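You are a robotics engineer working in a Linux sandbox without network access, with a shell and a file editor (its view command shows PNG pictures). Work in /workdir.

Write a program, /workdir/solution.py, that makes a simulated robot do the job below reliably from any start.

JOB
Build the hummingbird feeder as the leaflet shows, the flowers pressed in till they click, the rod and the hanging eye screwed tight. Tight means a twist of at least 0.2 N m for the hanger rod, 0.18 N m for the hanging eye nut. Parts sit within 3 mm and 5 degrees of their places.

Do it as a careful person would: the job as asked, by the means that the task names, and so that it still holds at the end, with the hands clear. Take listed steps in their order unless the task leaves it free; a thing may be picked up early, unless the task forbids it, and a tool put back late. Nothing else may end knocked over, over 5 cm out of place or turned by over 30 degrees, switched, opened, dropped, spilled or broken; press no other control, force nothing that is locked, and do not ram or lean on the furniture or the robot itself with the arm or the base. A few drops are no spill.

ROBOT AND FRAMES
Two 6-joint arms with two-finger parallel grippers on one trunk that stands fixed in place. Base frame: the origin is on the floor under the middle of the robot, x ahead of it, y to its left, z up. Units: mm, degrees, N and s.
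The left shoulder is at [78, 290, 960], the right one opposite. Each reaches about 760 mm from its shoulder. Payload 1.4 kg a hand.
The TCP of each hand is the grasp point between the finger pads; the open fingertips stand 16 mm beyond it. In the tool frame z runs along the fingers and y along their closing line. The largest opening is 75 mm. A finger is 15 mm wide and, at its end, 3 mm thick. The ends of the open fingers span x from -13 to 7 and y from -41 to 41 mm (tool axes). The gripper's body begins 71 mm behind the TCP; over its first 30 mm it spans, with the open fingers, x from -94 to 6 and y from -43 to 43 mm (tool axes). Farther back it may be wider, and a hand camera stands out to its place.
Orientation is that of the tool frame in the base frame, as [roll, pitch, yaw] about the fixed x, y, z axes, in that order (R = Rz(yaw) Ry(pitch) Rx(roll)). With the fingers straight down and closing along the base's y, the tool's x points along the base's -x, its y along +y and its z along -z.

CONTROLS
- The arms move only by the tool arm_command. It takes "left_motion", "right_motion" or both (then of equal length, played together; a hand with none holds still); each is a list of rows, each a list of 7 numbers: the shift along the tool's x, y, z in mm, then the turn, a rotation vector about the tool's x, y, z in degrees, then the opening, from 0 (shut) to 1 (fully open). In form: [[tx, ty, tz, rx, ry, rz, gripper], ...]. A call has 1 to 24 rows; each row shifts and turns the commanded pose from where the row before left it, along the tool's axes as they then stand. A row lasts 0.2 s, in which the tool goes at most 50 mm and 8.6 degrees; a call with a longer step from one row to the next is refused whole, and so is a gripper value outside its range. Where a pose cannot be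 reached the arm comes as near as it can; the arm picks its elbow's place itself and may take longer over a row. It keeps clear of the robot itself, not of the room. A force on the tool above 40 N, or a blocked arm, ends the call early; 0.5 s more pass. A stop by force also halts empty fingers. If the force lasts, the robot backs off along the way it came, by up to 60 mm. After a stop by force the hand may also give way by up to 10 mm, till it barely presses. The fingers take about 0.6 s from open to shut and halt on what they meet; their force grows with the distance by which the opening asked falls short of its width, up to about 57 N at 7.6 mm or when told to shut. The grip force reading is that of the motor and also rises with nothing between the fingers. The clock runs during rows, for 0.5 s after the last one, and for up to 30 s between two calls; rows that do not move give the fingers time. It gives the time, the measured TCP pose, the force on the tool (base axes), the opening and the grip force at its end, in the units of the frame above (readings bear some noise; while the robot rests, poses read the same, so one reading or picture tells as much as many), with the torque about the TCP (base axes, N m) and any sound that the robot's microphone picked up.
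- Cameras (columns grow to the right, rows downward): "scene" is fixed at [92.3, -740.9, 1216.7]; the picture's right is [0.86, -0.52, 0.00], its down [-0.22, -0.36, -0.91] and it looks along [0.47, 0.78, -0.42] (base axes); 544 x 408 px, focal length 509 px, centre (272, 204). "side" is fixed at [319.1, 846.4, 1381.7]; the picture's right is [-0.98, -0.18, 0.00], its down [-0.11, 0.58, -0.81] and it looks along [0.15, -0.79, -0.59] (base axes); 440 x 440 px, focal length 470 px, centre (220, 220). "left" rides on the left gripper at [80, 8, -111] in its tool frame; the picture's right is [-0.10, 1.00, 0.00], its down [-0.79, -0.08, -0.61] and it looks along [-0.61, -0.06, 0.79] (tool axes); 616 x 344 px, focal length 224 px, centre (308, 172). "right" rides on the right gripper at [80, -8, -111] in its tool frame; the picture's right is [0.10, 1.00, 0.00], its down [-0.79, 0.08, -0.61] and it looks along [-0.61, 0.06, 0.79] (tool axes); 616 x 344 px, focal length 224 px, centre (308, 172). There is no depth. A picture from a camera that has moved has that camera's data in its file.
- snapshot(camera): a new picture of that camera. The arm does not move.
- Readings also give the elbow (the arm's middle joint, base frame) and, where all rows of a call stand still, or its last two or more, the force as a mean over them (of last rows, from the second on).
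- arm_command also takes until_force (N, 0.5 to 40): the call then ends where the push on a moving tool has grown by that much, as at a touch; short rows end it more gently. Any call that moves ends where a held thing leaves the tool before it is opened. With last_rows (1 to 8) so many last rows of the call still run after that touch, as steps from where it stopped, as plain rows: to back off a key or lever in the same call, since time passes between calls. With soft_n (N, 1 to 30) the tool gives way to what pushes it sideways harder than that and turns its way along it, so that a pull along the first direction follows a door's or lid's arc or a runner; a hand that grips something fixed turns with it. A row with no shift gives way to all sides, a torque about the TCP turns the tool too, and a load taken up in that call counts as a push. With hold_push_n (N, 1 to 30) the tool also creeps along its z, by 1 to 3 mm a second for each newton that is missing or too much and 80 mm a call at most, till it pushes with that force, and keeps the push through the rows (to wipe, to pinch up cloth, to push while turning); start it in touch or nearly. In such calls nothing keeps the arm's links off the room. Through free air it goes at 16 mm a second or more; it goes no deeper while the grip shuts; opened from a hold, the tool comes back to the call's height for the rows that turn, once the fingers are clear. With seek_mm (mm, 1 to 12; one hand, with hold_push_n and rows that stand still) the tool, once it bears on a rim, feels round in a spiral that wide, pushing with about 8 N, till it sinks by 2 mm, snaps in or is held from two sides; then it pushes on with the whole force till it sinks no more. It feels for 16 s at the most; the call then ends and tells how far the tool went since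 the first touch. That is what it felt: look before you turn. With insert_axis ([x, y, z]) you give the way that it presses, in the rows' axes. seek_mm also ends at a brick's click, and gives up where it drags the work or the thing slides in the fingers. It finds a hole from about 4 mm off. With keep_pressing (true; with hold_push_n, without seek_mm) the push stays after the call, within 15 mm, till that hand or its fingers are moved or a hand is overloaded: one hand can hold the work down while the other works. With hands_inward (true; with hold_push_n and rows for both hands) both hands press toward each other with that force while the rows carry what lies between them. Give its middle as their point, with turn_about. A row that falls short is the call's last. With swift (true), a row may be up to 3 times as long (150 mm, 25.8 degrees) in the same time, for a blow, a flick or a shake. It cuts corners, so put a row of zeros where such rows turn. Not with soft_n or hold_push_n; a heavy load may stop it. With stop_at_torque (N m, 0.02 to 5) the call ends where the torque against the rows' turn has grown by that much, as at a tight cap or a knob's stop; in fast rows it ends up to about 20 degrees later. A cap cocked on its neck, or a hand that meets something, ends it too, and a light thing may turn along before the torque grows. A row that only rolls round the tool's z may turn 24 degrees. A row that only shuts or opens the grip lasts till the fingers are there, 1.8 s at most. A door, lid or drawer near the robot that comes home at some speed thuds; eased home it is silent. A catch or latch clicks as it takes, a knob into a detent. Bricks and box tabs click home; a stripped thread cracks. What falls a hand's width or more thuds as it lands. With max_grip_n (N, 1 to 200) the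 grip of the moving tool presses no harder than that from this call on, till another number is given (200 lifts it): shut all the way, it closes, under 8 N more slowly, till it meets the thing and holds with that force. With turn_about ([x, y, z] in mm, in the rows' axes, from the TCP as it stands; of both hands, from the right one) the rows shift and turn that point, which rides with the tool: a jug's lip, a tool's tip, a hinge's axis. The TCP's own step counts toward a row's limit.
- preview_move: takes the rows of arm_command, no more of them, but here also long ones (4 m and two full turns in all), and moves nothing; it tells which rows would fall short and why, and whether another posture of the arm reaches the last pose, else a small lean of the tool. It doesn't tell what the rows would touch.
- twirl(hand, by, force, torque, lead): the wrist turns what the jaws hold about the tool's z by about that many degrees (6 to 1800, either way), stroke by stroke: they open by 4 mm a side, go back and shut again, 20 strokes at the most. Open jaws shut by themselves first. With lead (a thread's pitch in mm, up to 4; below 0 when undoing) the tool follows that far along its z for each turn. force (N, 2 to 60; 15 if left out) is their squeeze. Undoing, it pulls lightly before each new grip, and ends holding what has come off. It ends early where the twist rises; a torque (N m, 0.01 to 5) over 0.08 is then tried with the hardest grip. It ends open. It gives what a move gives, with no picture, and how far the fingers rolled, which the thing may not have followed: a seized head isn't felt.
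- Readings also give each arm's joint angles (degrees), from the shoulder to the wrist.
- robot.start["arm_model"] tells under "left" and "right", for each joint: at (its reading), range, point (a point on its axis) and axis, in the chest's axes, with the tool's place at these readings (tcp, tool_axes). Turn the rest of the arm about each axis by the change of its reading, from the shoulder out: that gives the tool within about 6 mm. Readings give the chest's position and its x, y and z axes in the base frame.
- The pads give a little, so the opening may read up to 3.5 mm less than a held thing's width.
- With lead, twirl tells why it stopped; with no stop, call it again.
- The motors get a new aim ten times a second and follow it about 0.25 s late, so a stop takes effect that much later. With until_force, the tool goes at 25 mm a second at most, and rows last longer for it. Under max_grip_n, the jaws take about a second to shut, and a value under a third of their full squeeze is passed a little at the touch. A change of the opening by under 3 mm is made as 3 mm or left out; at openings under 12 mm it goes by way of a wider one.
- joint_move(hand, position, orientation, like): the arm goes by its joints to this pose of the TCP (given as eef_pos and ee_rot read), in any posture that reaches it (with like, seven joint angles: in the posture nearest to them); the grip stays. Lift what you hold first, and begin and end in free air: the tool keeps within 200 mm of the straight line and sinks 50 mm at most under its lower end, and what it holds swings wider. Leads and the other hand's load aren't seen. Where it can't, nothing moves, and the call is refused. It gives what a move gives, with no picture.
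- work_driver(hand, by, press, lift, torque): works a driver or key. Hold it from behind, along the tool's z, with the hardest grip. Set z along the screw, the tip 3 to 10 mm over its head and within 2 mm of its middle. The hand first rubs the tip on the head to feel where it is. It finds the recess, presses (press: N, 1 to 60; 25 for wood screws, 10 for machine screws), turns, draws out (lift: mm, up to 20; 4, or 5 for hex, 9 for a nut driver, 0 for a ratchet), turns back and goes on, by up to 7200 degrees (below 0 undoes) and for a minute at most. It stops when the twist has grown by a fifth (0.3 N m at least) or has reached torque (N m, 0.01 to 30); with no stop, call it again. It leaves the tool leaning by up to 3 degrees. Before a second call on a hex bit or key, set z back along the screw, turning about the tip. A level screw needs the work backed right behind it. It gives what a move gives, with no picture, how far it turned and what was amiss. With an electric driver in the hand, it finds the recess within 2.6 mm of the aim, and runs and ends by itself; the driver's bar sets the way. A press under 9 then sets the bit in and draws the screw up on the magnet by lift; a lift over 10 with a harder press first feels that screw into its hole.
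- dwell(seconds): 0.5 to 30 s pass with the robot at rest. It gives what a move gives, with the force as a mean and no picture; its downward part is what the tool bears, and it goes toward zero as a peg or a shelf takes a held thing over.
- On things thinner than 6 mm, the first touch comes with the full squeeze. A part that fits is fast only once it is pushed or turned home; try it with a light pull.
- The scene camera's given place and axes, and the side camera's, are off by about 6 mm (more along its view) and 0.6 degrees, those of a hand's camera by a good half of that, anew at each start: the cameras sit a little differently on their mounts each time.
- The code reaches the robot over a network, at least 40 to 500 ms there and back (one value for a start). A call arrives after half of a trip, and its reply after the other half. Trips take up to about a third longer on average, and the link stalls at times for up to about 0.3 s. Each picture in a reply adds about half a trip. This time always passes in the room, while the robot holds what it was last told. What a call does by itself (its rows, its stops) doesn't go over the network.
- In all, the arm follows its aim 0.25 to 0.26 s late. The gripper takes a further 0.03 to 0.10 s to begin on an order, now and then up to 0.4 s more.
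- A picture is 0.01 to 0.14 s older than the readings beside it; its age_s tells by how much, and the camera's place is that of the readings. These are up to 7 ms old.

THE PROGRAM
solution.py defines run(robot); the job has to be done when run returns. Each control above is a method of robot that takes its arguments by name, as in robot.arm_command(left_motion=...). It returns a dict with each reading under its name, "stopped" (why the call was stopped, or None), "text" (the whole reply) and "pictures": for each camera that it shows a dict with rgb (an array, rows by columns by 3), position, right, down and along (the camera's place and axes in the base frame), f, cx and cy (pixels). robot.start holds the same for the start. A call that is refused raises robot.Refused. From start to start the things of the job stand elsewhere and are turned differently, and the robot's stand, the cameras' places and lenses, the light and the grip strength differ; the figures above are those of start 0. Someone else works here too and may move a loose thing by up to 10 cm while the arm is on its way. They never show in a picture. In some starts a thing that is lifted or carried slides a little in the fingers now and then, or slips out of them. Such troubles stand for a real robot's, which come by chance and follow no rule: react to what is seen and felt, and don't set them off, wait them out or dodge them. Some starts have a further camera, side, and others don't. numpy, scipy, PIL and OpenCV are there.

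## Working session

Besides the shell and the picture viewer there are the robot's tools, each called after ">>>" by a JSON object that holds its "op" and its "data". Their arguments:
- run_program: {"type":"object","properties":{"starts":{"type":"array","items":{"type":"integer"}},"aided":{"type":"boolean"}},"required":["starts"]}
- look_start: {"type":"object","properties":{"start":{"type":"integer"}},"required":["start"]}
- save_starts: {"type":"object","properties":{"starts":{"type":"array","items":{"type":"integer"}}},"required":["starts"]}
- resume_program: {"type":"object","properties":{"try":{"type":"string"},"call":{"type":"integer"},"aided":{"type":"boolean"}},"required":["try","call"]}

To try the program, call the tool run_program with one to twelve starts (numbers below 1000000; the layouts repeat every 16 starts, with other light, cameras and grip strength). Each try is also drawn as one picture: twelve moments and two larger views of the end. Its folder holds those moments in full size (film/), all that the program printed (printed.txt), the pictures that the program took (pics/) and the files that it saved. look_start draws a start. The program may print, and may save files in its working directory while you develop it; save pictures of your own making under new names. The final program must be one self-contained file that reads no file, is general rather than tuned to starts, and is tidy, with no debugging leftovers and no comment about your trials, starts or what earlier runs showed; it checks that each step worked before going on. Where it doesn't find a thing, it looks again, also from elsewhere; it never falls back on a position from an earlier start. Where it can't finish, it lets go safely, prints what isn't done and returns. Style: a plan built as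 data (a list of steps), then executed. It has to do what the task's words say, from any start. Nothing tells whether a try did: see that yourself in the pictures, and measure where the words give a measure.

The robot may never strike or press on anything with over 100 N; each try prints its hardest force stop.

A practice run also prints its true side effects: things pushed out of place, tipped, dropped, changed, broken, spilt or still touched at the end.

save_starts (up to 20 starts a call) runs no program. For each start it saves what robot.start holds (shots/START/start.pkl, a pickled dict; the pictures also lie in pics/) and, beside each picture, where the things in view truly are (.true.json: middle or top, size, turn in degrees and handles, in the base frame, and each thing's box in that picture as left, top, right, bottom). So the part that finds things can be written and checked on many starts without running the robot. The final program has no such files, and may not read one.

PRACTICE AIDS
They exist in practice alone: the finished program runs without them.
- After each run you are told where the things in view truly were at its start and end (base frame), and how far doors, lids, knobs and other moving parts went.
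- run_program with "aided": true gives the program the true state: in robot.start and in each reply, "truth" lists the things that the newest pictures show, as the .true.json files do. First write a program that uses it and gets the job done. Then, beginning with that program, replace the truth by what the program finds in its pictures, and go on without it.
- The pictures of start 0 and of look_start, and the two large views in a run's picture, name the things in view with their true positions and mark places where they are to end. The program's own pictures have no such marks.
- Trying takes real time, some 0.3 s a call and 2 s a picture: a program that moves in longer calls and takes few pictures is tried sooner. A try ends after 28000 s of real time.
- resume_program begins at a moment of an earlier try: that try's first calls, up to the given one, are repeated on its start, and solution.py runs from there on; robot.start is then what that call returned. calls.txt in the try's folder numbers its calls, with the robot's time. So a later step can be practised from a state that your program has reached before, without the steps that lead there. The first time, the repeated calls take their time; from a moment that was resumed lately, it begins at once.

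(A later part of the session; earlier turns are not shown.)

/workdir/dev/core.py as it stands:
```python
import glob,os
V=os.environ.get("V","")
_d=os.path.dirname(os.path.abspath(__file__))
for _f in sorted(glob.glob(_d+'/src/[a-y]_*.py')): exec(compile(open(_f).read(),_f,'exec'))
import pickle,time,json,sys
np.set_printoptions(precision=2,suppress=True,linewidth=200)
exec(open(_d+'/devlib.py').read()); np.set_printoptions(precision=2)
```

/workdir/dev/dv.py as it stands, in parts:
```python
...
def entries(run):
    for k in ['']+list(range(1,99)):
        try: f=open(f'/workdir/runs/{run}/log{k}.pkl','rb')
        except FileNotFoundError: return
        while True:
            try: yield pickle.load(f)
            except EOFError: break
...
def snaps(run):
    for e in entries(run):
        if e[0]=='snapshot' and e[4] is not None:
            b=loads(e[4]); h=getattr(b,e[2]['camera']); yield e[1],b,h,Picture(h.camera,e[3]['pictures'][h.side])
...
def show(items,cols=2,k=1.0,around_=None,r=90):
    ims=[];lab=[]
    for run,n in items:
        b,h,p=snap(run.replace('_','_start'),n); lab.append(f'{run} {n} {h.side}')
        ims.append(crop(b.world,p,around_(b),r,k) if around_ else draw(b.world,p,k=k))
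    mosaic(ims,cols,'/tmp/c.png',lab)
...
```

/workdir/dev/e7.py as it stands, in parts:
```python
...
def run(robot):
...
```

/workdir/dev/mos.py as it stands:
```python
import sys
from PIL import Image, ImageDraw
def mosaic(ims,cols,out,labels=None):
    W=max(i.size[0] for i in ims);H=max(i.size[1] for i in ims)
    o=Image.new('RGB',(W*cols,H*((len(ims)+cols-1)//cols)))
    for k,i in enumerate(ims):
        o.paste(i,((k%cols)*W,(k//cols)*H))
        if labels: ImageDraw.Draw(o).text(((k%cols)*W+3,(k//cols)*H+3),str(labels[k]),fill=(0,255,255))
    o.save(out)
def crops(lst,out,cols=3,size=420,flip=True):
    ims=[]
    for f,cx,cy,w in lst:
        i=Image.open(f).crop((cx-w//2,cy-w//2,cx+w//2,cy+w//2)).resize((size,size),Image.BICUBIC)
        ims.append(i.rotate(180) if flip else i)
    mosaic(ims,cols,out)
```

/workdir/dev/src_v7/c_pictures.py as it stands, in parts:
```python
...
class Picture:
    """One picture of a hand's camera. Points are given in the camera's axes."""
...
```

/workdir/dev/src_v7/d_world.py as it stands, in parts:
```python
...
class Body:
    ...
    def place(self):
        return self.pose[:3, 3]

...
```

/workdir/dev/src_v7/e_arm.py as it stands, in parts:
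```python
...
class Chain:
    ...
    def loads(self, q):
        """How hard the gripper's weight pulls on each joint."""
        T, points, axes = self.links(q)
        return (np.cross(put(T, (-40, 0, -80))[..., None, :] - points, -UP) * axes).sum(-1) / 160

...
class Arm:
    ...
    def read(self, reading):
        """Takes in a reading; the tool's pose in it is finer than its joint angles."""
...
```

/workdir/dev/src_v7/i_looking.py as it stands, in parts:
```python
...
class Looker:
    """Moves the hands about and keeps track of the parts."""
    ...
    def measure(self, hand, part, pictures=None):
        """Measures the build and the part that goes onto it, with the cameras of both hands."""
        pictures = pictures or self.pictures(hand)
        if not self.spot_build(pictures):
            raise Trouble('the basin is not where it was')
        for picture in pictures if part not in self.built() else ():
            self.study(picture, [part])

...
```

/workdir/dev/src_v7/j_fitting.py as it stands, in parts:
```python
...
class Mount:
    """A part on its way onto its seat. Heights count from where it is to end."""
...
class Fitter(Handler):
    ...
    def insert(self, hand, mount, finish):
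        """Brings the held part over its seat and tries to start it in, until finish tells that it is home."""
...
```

```bash
cd /workdir/dev; grep -v 'study' ../runs/022_start312/log.txt | sed -n '/STEP screw the hanger rod tight/,/STEP slide the rain/p' | cut -c1-130 | grep -v trim | head -70; grep -v 'study' ../runs/022_start328/log.txt | grep -B14 -A12 'does not reach' | cut -c1-150
```

```text
[362 585] STEP screw the hanger rod tight True
[362 585]     move left [651.1, 321.3, 860.0] 35.0 spare -1.52 0
[364 588]     confirm roof 0.98 [697.9, 323.3, 743.7] 0.1
[364 588]     fetch roof [697.9, 323.3, 743.7] ('left', np.float64(8.4), 38)
[364 588]     relay roof left 3.84 1.5 [478.5, 453.9, 740.6] True
[364 588]       . move left [653.2, 323.4, 821.5] 44.92 spare 7.63 0
[372 600]     took roof 26.5 [-1.0, 0.1, 1.0, 0.1, -0.2, 0.2]
[372 600]       . move left [468.1, 451.0, 810.9] 44.77 spare 2.0 0
[378 612]       . move left [480.6, 454.5, 868.7] 10.0 spare 3.01 0
[380 616]     confirm roof 0.98 [479.1, 453.8, 745.2] 0.22
[380 616]     fetch roof [479.0, 453.6, 743.7] ('left', np.float64(1.5), 23)
[380 616]       . move left [455.4, 447.3, 833.6] 22.5 spare 7.57 0
[389 630]     took roof 26.5 [0.4, 0.1, -0.0, -0.1, 0.4, 0.2]
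[389 630]       . move left [479.3, 156.1, 1001.9] 22.72 spare 2.0 0
[390 634]       . move right [384.1, 46.5, 934.0] 60.0 spare 31.9 0
[393 636]       . move left [475.1, 161.0, 1002.9] 22.65 spare 0.84 0
[397 641]     aim 6.38 [1.6, 0.6, -0.1] tilt 0.83
[400 643]     aim 5.26 [2.4, 1.2, -0.1] tilt 1.23
[403 646]     aim 5.25 [0.7, 1.4, -0.0] tilt 1.47
[406 648]     aim 4.75 [0.9, -0.1, -0.0] tilt 2.47
[409 651]     dipped 1.6 aside 1.7 tilt 3.01
[412 655]     nudged 1.15 aside 1.6 tilt 3.11
[416 659]     aim 5.02 [3.9, -0.9, -0.2] tilt 1.19
[419 662]     aim 7.17 [0.9, -0.1, -0.0] tilt 0.61
[422 664]     dipped 2.38 aside 1.83 tilt 0.73
[425 668]     nudged 2.3 aside 2.11 tilt 0.68
[429 672]     aim 7.69 [1.1, -0.2, -0.0] tilt 0.72
[432 675]     dipped 2.4 aside 0.72 tilt 1.02
[435 678]     nudged 2.41 aside 0.71 tilt 0.98
[439 682]     aim 5.57 [1.4, -1.7, -0.1] tilt 1.13
[442 685]     aim 8.15 [-0.4, 0.5, 0.0] tilt 0.73
[445 688]     dipped 2.74 aside 3.39 tilt 0.78
[448 691]     nudged 2.15 aside 5.02 tilt 0.53
[452 696]     aim 9.93 [-0.2, -1.7, -0.0] tilt 0.11
[455 698]     aim 8.34 [1.3, 0.1, -0.0] tilt 0.91
[458 700]     aim 8.48 [1.0, 0.0, -0.0] tilt 0.73
[461 703]     dipped 2.45 aside 0.52 tilt 0.75
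[464 707]     nudged 2.48 aside 0.41 tilt 0.68
[468 711]     aim 8.24 [0.3, -0.2, -0.0] tilt 0.17
[471 714]     dipped 1.73 aside 1.52 tilt 0.63
[474 717]     nudged 1.72 aside 1.46 tilt 0.6
[478 721]     aim 8.3 [0.3, -2.4, -0.0] tilt 0.39
[481 724]     aim 9.43 [0.1, 0.3, 0.0] tilt 0.52
[484 727]     dipped 2.52 aside 4.17 tilt 0.76
[487 730]     nudged 2.4 aside 4.28 tilt 0.73
[488 733] TROUBLE Could not slide the rain roof onto the rod: the roof does not go in. 
[489 735]       . move left [472.9, 452.8, 816.1] 22.41 spare 2.0 0
[497 749]       . move left [250.0, 420.0, 990.0] 0.0 spare 2.61 0
[498 752]       . move right [250.0, -380.0, 990.0] 0.0 spare 55.0 0
[499 756]       . move left [436.6, 223.3, 926.6] 35.0 spare 32.79 0
[501 758]     refind 0.86 [16.3, 19.1, -0.5, 0.0, 0.3, 35.2]
[501 758]       . move left [479.1, 452.0, 869.8] 10.0 spare 27.95 0
[503 761]     confirm roof 0.98 [476.1, 454.6, 745.2] 0.11
[503 761]     fetch roof [475.5, 453.5, 745.3] ('left', np.float64(1.6), 23)
[503 761]       . move left [452.0, 447.2, 835.2] 22.49 spare 7.57 0
[511 773]     took roof 26.5 [0.9, -0.0, -0.6, 0.1, 0.5, 0.1]
[511 773]       . move left [496.1, 182.1, 1002.0] 22.65 spare 2.0 0
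[512 777]       . move right [407.0, 78.0, 951.6] 53.0 spare 28.99 0
[518 785]     aim 4.15 [2.5, 0.3, -0.1] tilt 0.65
[521 787]     aim 4.53 [1.0, -0.4, -0.1] tilt 0.84
[524 790]     dipped -0.66 aside 0.44 tilt 1.09
[527 793]     nudged -7.6 aside 2.11 tilt 1.75
[528 796]     lower 31.13 2.26
[529 799]     lower 10.73 2.64
[530 801]     lower -0.5 2.27
[534 805]     released True -0.28 1.32 0.11 0.01 True
[534 805] CHECKPOINT 12 real 5578 cpu 63
[534 805] STEP slide the rain roof onto the rod True
[56 83]       . space flower 0.08 0.98
[56 83]       . space flower 165.34 165.34
[56 83]       . space flower 0.94 2.13
[56 83] CHECKPOINT 3 real 404 cpu 22
[56 83] STEP make room around the feeder True
[56 83]       . move right [560.6, -100.3, 861.7] 22.0 spare 9.34 0
[58 88]     confirm ring 0.94 [584.6, -94.4, 742.9] 0.01
[58 88]     fetch ring [584.7, -94.0, 742.6] ('right', np.float64(7.3), 38)
[58 88]       . move right [545.5, -96.5, 801.3] 37.49 spare 7.15 0
[66 101]     took ring 37.0 [3.6, -0.1, 0.1, 0.1, 0.9, -0.1]
[66 101]       . move left [250.0, 420.0, 990.0] 0.0 spare 14.63 0
[67 104]       . move right [481.7, 148.9, 848.6] 38.05 spare 2.0 0
[68 107]       . move left [393.4, 287.7, 886.8] 53.0 spare 42.27 0
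[74 112]     aim -7.57 [-1.9, -0.8, 0.5] tilt 5.59
[74 112] TROUBLE Could not put the perch ring on the cover: the right arm does not reach. 
[76 116]       . move right [577.8, -95.7, 793.2] 31.85 spare 2.0 0
[84 131]       . move left [250.0, 420.0, 990.0] 0.0 spare 55.0 0
[85 134]       . move right [250.0, -380.0, 990.0] 0.0 spare 14.7 0
[86 138]       . move left [476.5, 163.4, 946.7] 10.0 spare 55.0 0
[88 141]       . move right [560.1, -89.5, 861.6] 22.0 spare 10.9 0
[90 144]     confirm ring 0.94 [584.9, -98.5, 743.0] 0.49
[90 144]     fetch ring [585.3, -98.3, 744.0] ('right', np.float64(6.6), 38)
[90 144]       . move right [547.5, -108.6, 802.7] 37.46 spare 5.91 0
[99 159]     took ring 37.0 [1.8, -0.0, 0.6, -0.1, 0.3, -0.0]
[99 159]       . move left [250.0, 420.0, 990.0] 0.0 spare 53.68 0
[100 162]       . move right [479.1, 145.8, 847.7] 37.63 spare 1.04 0
[101 166]       . move left [393.6, 285.4, 886.8] 53.0 spare 46.56 0
```

```bash
cd /workdir/dev; Q=1 ./lg 022_312 389 413 170 | head -60; rm -f /tmp/c.png; python3 - <<'E'
from dv import *
show([('022_312',n) for n in (392,393,408,409,486,487)],cols=2,k=1.3)
E
```

```text
389 . study left roof 0.98
389 took roof 26.5 [0.4,0.1,-0.0,-0.1,0.4,0.2]
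389 . move left [479.3,156.1,1001.9] 22.72 spare 2.0 0
390 . move right [384.1,46.5,934.0] 60.0 spare 31.9 0
393 . study left ring 0.0
393 . study left cover 0.0
393 . study left rod 0.0
393 . study right ring 0.0
393 . study right cover 0.0
393 . study right rod 0.6
393 . study left roof 0.95
393 . study right roof 0.91
393 . move left [475.1,161.0,1002.9] 22.65 spare 0.84 0
397 . study left ring 0.0
397 . study left cover 0.0
397 . study left rod 0.0
397 . study right ring 0.0
397 . study right cover 0.0
397 . study right rod 0.67
397 . study left roof 0.93
397 . study right roof 0.99
397 aim 6.38 [1.6,0.6,-0.1] tilt 0.83
398 . trim [0.0,0.0,0.0,-0.3,0.0,-1.38] [-0.06,-0.26,0.58,-0.52,-0.07,-1.5]
400 . study left ring 0.0
400 . study left cover 0.0
400 . study left rod 0.0
400 . study right ring 0.0
400 . study right cover 0.0
400 . study right rod 0.62
400 . study left roof 0.94
400 . study right roof 0.99
400 aim 5.26 [2.4,1.2,-0.1] tilt 1.23
401 . trim [0.0,0.0,0.0,-0.42,0.57,0.0] [-0.03,-0.03,0.1,-0.51,0.35,0.03]
403 . study left ring 0.0
403 . study left cover 0.0
403 . study left rod 0.0
403 . study right ring 0.0
403 . study right cover 0.0
403 . study right rod 0.7
403 . study left roof 0.93
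403 . study right roof 0.99
403 aim 5.25 [0.7,1.4,-0.0] tilt 1.47
404 . trim [0.0,0.0,0.0,-0.0,0.0,-1.85] [0.02,-0.18,0.41,-0.3,0.32,-1.7]
406 . study left ring 0.0
406 . study left cover 0.0
406 . study left rod 0.0
406 . study right ring 0.0
406 . study right cover 0.0
406 . study right rod 0.74
406 . study left roof 0.95
406 . study right roof 0.99
406 aim 4.75 [0.9,-0.1,-0.0] tilt 2.47
409 . study left ring 0.0
409 . study left cover 0.0
409 . study left rod 0.0
409 . study right ring 0.0
409 . study right cover 0.0
409 . study right rod 0.71
409 . study left roof 0.95
409 . study right roof 0.99
```

View /tmp/c.png

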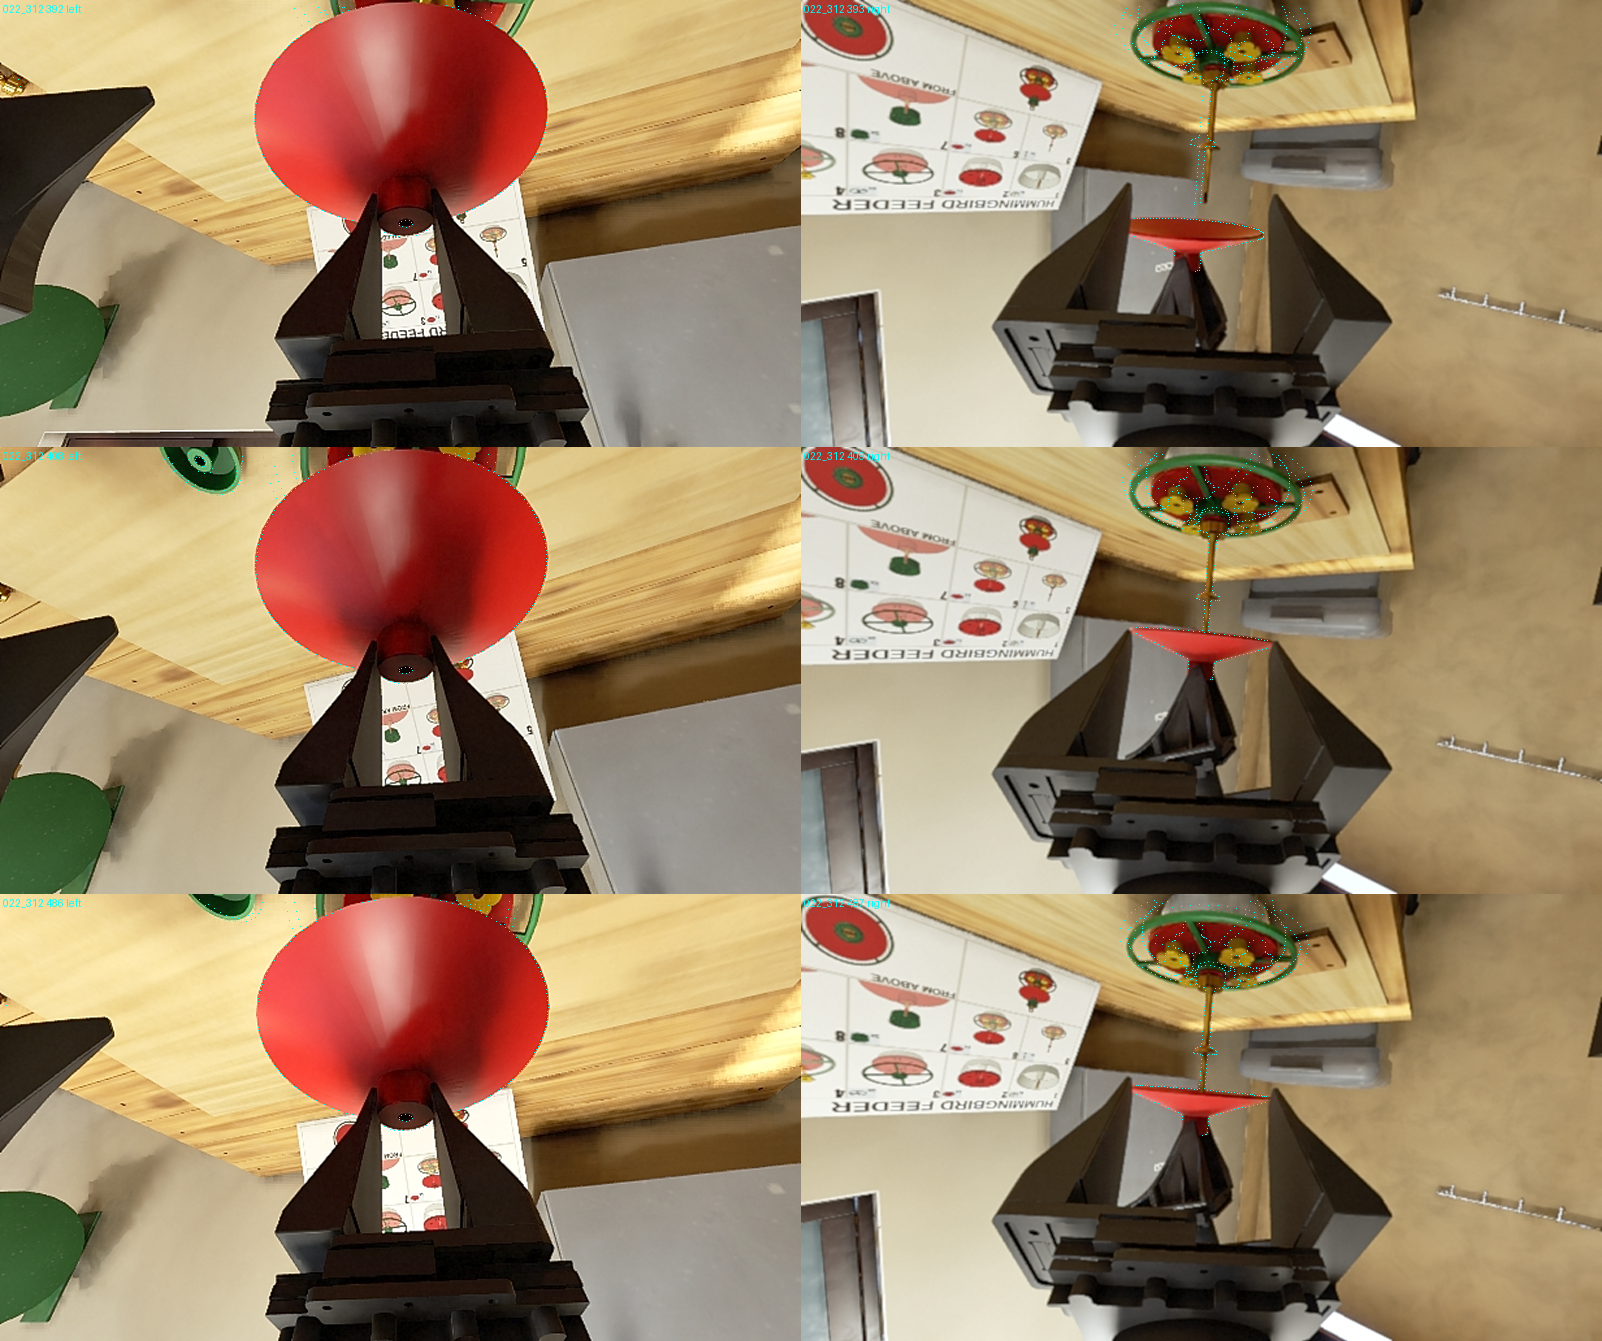

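```bash
cd /workdir/dev; Q=1 ./lg 022_312 352 390 170 | grep -v 'flower\|nut' | head -70; rm -f /tmp/c.png; python3 - <<'E'
from dv import *
N=[n for n,b,h,p in snaps('022_start312') if 358<n<392]; print(N)
show([('022_312',n) for n in N[:10]],cols=3,k=1.0)
E
```

```text
353 . study left ring 0.85
353 . study left cover 0.84
353 . study left rod 0.85
353 . study right ring 0.73
353 . study right cover 0.41
353 . study right rod 0.84
353 stroked 0.92 along 0.0 twist 0.08 [483.5,156.9,743.7]
355 leg 14.0 0.06 [-4.1,0.7,14.9] 34.73
356 leg 14.0 0.32 [-3.6,1.7,15.1] 35.32
357 leg 27.0 0.43 [-2.3,1.4,26.5] 32.92
361 . study left ring 0.0
361 . study left cover 0.0
361 . study left rod 0.0
361 . study right ring 0.0
361 . study right cover 0.0
361 . study right rod 0.63
361 wrenched 0.17 along 24.0 [484.2,155.8,743.7]
362 CHECKPOINT 11
362 STEP screw the hanger rod tight True
362 move left [651.1,321.3,860.0] 35.0 spare -1.52 0
364 confirm roof 0.98 [697.9,323.3,743.7] 0.1
364 fetch roof [697.9,323.3,743.7] ('left',(8.4),38)
364 relay roof left 3.84 1.5 [478.5,453.9,740.6] True
364 . move left [653.2,323.4,821.5] 44.92 spare 7.63 0
366 . study left roof 0.96
368 . study left roof 0.92
372 . study left roof 0.86
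372 took roof 26.5 [-1.0,0.1,1.0,0.1,-0.2,0.2]
372 . move left [468.1,451.0,810.9] 44.77 spare 2.0 0
374 . study left roof 0.84
374 . study left ring 0.0
378 . move left [480.6,454.5,868.7] 10.0 spare 3.01 0
380 confirm roof 0.98 [479.1,453.8,745.2] 0.22
380 fetch roof [479.0,453.6,743.7] ('left',(1.5),23)
380 . move left [455.4,447.3,833.6] 22.5 spare 7.57 0
382 . study left roof 0.98
384 . study left roof 1.0
389 . study left roof 0.98
389 took roof 26.5 [0.4,0.1,-0.0,-0.1,0.4,0.2]
389 . move left [479.3,156.1,1001.9] 22.72 spare 2.0 0
390 . move right [384.1,46.5,934.0] 60.0 spare 31.9 0
[360, 361, 364, 366, 368, 372, 374, 380, 382, 384, 389]
```

View /tmp/c.png

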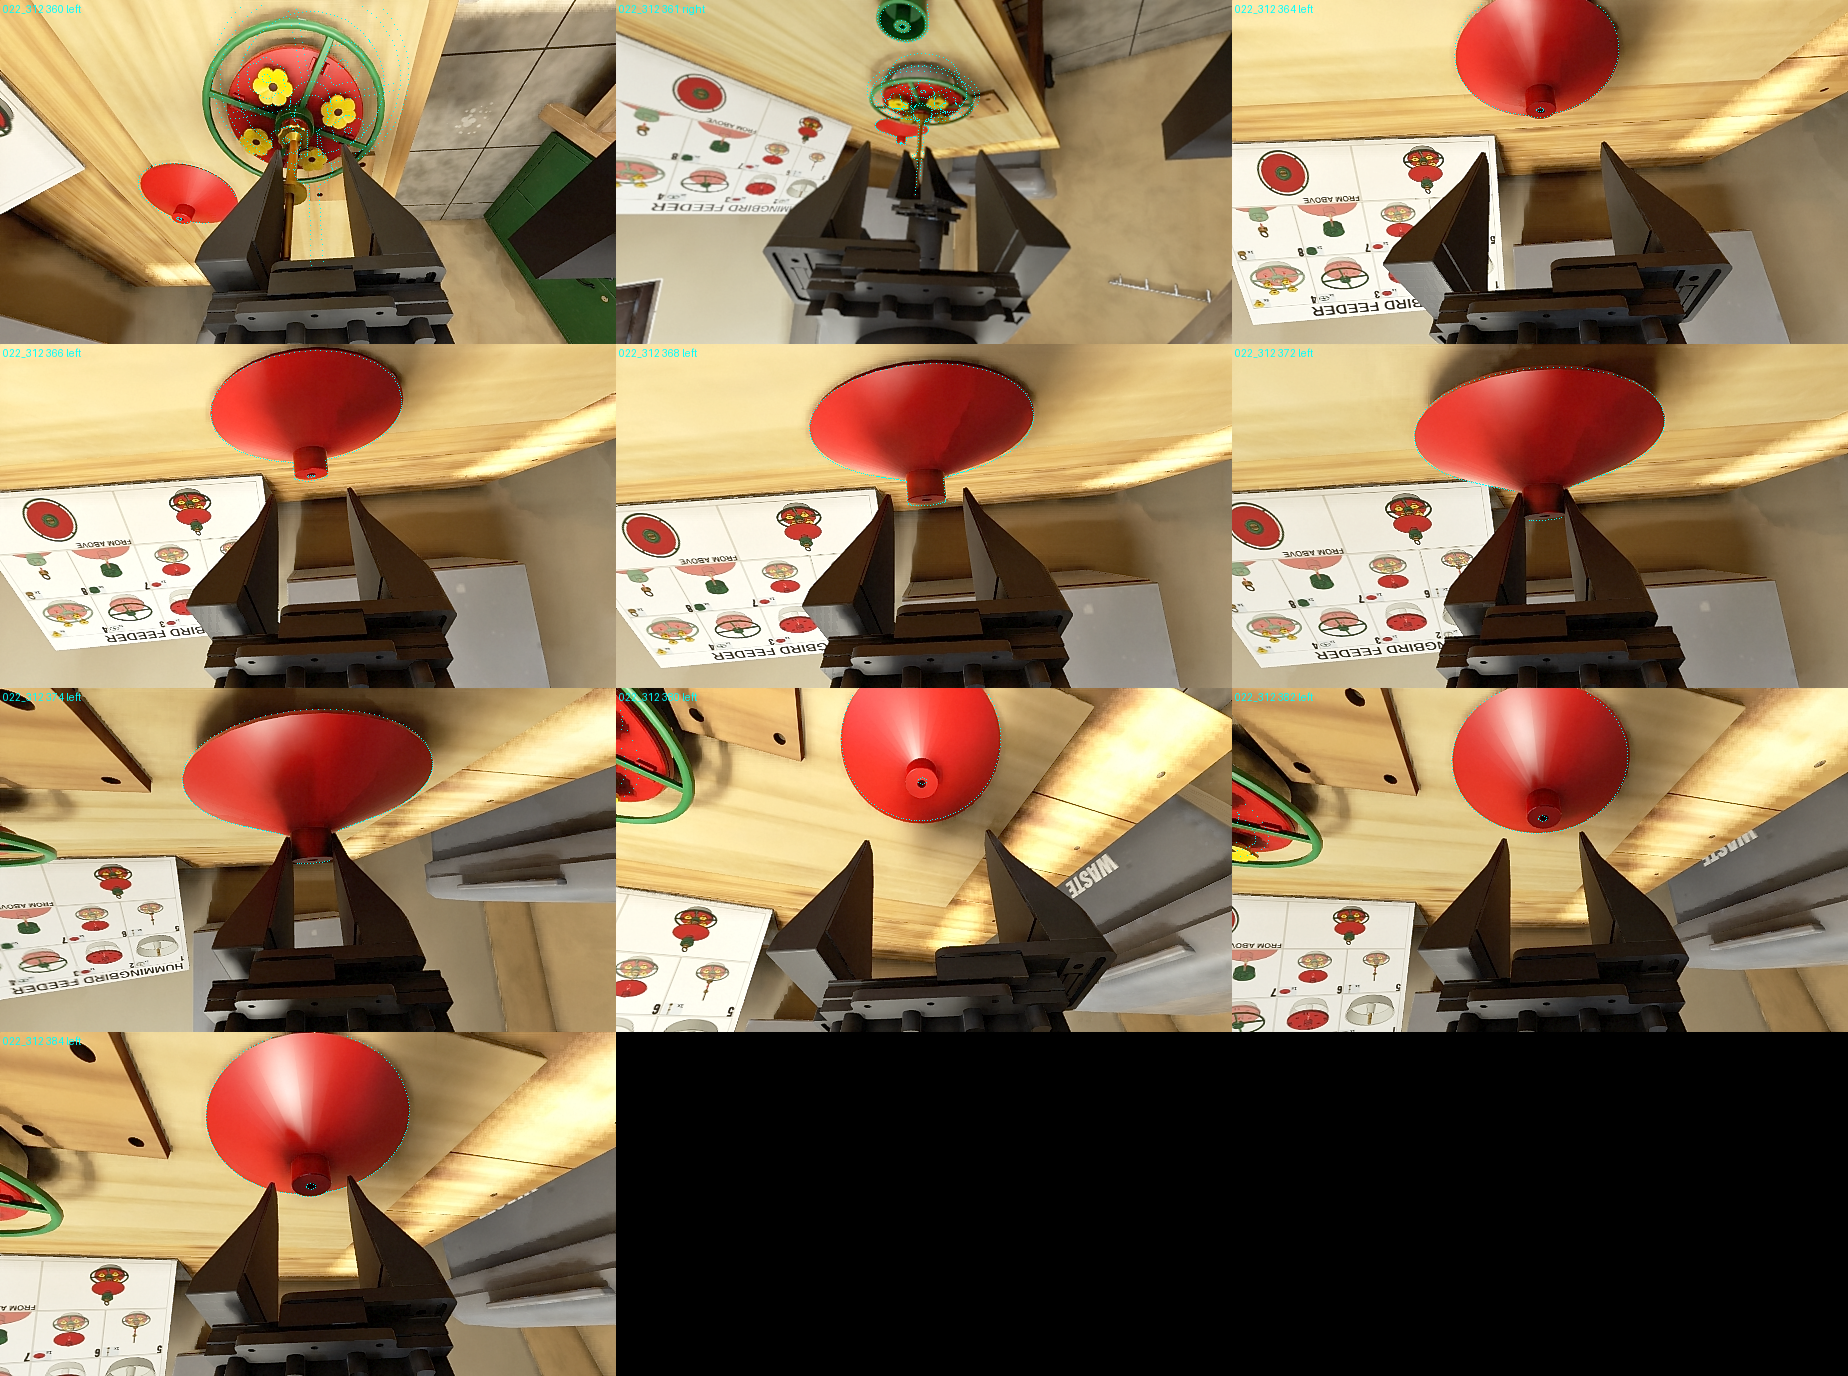

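```bash
cd /workdir/dev; cat > /tmp/p.py <<'E'
import sys,re,os; sys.path.insert(0,'/workdir/dev')
os.environ['OMP_NUM_THREADS']=os.environ['OPENBLAS_NUM_THREADS']='1'
from dv import *
import core
from multiprocessing import Pool
def one(run):
    N={int(m[1]):m[2] for m in re.finditer(r'\[(\d+) \d+\] +pull (.*)',open(f'/workdir/runs/{run}/log.txt').read())}; out=[]; last=None
    for e in entries(run):
        if e[0]=='snapshot' and e[1]+1 in N: last=e
        elif e[0]=='snapshot' and e[1] in N and last:
            b=loads(last[4]); part=b.left.held or b.right.held; hand=part.parent; z=b.basin.place[2]; Q=[]
            P=[Picture(getattr(b,x[2]['camera']).camera,x[3]['pictures'][x[2]['camera']]) for x in (last,e)]
            Looker.trace=lambda s,*a,**k: Q.append(a[:3] if a[0]=='regain' else a[3]) if a[0]=='regain' or a[0]=='study' and a[2]==part.kind else None
            b.measure(hand,part,P); out.append(f"{run[2:]} {part.kind} rise {b.basin.place[2]-z:.1f} h {Mount(part).height:.1f} {Q} | {N[e[1]]}")
    return out
for o in Pool(2).map(one,sorted(os.path.basename(r) for r in glob.glob('/workdir/runs/02[12]_*')),1): print(*o,sep='\n')
E
python3 /tmp/p.py | cut -c1-140
```

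```text
1_start200 rod rise 6.2 h 8.5 [0.84, 0.76] | 90.0 before 8.12 after 8.56 rose 6.47 True
1_start200 nut rise 0.9 h 6.9 [0.65, 0.71] | 90.0 before 6.7 after 6.88 rose 1.24 True
1_start201 rod rise 11.5 h 9.3 [0.71, 0.85] | 75.0 before 9.24 after 9.27 rose 11.44 True
1_start201 nut rise 4.5 h 6.2 [0.69, 0.9] | 105.0 before 6.53 after 6.4 rose 4.14 True
1_start202 rod rise 12.6 h 8.1 [0.89, 0.83] | 105.0 before 8.86 after 8.15 rose 11.87 True
1_start202 nut rise 1.3 h 6.9 [0.74, 0.83] | 82.5 before 6.95 after 6.88 rose 1.18 True
1_start203 rod rise 11.9 h 8.7 [0.65, 0.89] | 112.5 before 8.06 after 8.7 rose 12.27 True
1_start203 nut rise 3.7 h 7.2 [0.57, 0.91] | 90.0 before 6.99 after 7.16 rose 3.7 True
1_start204 rod rise 11.6 h 8.5 [0.7, 0.84] | 105.0 before 7.91 after 8.55 rose 12.16 True
1_start204 nut rise -0.1 h 23.3 [0.7, 0.68] | 90.0 before 10.64 after 23.27 rose 12.63 False
1_start204 nut rise -0.5 h 23.4 [0.73, 0.83] | 90.0 before 9.97 after 23.29 rose 12.74 False
1_start204 nut rise -0.2 h 22.4 [0.73, 0.69] | 97.5 before 9.97 after 22.34 rose 11.98 False
1_start204 nut rise 0.5 h 23.2 [0.71, 0.58] | 97.5 before 10.15 after 23.59 rose 13.53 False
1_start204 nut rise 0.1 h 19.9 [0.73, 0.65] | 97.5 before 9.91 after 19.83 rose 9.9 False
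1_start204 nut rise -0.1 h 27.0 [0.79, 0.8] | 97.5 before 9.73 after 26.88 rose 16.98 False
1_start204 nut rise 4.9 h 7.9 [0.66, 0.56] | 105.0 before 6.69 after 7.96 rose 5.28 True
1_start205 rod rise 10.9 h 7.5 [0.64, 0.7] | 105.0 before 7.34 after 7.5 rose 10.95 True
1_start205 nut rise 4.8 h 6.7 [0.63, 0.71] | 105.0 before 6.58 after 6.69 rose 4.89 True
1_start206 rod rise 7.4 h 7.4 [0.68, 0.69] | 105.0 before 7.12 after 7.33 rose 7.34 True
1_start206 nut rise 3.5 h 6.3 [0.67, 0.92] | 75.0 before 6.32 after 6.39 rose 3.55 True
1_start207 rod rise 14.5 h 7.4 [0.69, 0.78] | 112.5 before 7.13 after 7.24 rose 14.4 True
1_start207 nut rise 1.9 h 7.0 [0.68, 0.87] | 75.0 before 6.74 after 7.0 rose 2.02 True
1_start208 rod rise 10.7 h 8.3 [0.74, 0.72] | 112.5 before 8.25 after 8.31 rose 10.87 True
1_start208 nut rise 5.6 h 7.1 [0.54, 0.57] | 120.0 before 6.37 after 7.06 rose 6.03 True
1_start209 rod rise 12.0 h 8.1 [0.71, 0.72] | 112.5 before 8.52 after 8.0 rose 11.56 True
1_start209 nut rise 2.8 h 6.6 [0.73, 0.59] | 97.5 before 6.39 after 6.65 rose 3.14 True

1_start211 rod rise 9.7 h 8.2 [0.66, 0.64] | 112.5 before 8.12 after 8.19 rose 9.94 True
1_start211 nut rise 12.4 h 9.0 [0.74, 0.45] | 120.0 before 7.3 after 8.33 rose 12.5 True
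2_start304 rod rise 10.7 h 8.4 [0.78, 0.84] | 112.5 before 8.14 after 8.36 rose 10.71 True
2_start304 nut rise 4.2 h 6.7 [0.59, 0.61] | 105.0 before 6.65 after 6.72 rose 4.25 True
2_start305 rod rise 8.3 h 8.2 [0.71, 0.75] | 112.5 before 7.87 after 8.18 rose 8.65 True
2_start305 nut rise 1.3 h 7.4 [0.68, 0.73] | 97.5 before 7.02 after 7.36 rose 1.54 True
2_start306 rod rise 12.6 h 8.0 [0.78, 0.82] | 112.5 before 8.3 after 8.0 rose 12.36 True
2_start306 nut rise 3.3 h 6.8 [0.64, 0.71] | 97.5 before 6.89 after 6.8 rose 3.2 True
2_start307 rod rise 7.5 h 8.3 [0.66, 0.84] | 112.5 before 8.02 after 8.27 rose 7.82 True
2_start307 nut rise 10.0 h 6.9 [0.54, 0.68] | 97.5 before 7.12 after 6.88 rose 9.96 True
2_start308 rod rise 12.9 h 7.9 [0.77, 0.81] | 112.5 before 8.07 after 7.92 rose 12.77 True
2_start308 nut rise 2.6 h 7.0 [0.78, 0.84] | 112.5 before 6.97 after 7.05 rose 2.68 True
2_start312 rod rise 7.1 h 8.2 [0.93, 0.88] | 97.5 before 8.16 after 8.16 rose 6.78 True
2_start312 nut rise 1.1 h 7.9 [0.82, 0.73] | 97.5 before 7.69 after 7.89 rose 1.36 True
2_start313 rod rise 8.9 h 9.2 [0.86, 0.8] | 112.5 before 8.8 after 9.25 rose 9.27 True
2_start313 nut rise 3.6 h 6.3 [0.71, 0.59] | 127.5 before 6.97 after 6.35 rose 3.22 True
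2_start314 rod rise 9.9 h 7.6 [0.68, 0.84] | 105.0 before 7.56 after 7.6 rose 9.8 True
2_start314 nut rise 1.6 h 7.3 [0.59, 0.69] | 112.5 before 7.49 after 7.33 rose 1.52 True
2_start316 rod rise 9.7 h 12.7 [('regain', 'rod', np.float64(0.63)), 0.63, 0.57] | 105.0 before 7.95 after 12.75 rose 9.93 False
2_start317 rod rise 7.2 h 8.8 [0.78, 0.79] | 105.0 before 7.91 after 8.79 rose 7.89 True
2_start317 nut rise 11.2 h 7.3 [0.67, 0.81] | 97.5 before 7.18 after 7.32 rose 11.35 True
2_start324 rod rise 14.3 h 7.8 [0.57, 0.77] | 112.5 before 7.91 after 7.8 rose 14.26 True
2_start324 nut rise 1.5 h 7.4 [0.69, 0.54] | 105.0 before 7.27 after 7.45 rose 1.57 True
2_start328 rod rise 9.1 h 8.0 [0.9, 0.82] | 90.0 before 7.89 after 8.01 rose 9.15 True
2_start328 nut rise 0.4 h 6.4 [0.62, 0.76] | 82.5 before 6.04 after 6.41 rose 0.96 True
```

```bash
cd /workdir/dev; ls; ls src; wc -l src/*
```

```text
an1.py
an3.py
an4.py
cache
cal0.py
cal1.py
cal2.py
cal3.py
cal3r.py
cal4.py
cal5.py
core.py
devlib.py
dv.py
e1.py
e2.py
e3.py
e4.py
e5.py
e6.py
e7.py
e8.py
e9.py
ed.py
ep.py
ev.py
fake.py
fe.py
final.py
fing.py
fk.sh
fs.py
ft.py
fv.py
id.pkl
id1.py
id2.py
id3.py
jd.py
kin0.py
layouts.pkl
lg
m1.py
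mc.py
mk.sh
mos.py
nutdata.py
nuts.py
nuttest.py
rp.py
show2.py
src
src_v2
src_v3
src_v3b
src_v3c
src_v4
src_v5
src_v5a
src_v6
src_v7
t1.py
t2.py
t3.py
t4.py
t_a.py
v0.py
x1.py
x2.py
x3.py
x4.py
xlib.py
a_geometry.py
b_shapes.py
c_pictures.py
d_world.py
e_arm.py
f_finding.py
g_hand.py
h_grasps.py
i_looking.py
j_fitting.py
k_screwing.py
l_plan.py
   152 src/a_geometry.py
   144 src/b_shapes.py
   168 src/c_pictures.py
   247 src/d_world.py
   137 src/e_arm.py
   168 src/f_finding.py
   289 src/g_hand.py
   139 src/h_grasps.py
   265 src/i_looking.py
   440 src/j_fitting.py
   193 src/k_screwing.py
    45 src/l_plan.py
  2387 total
```

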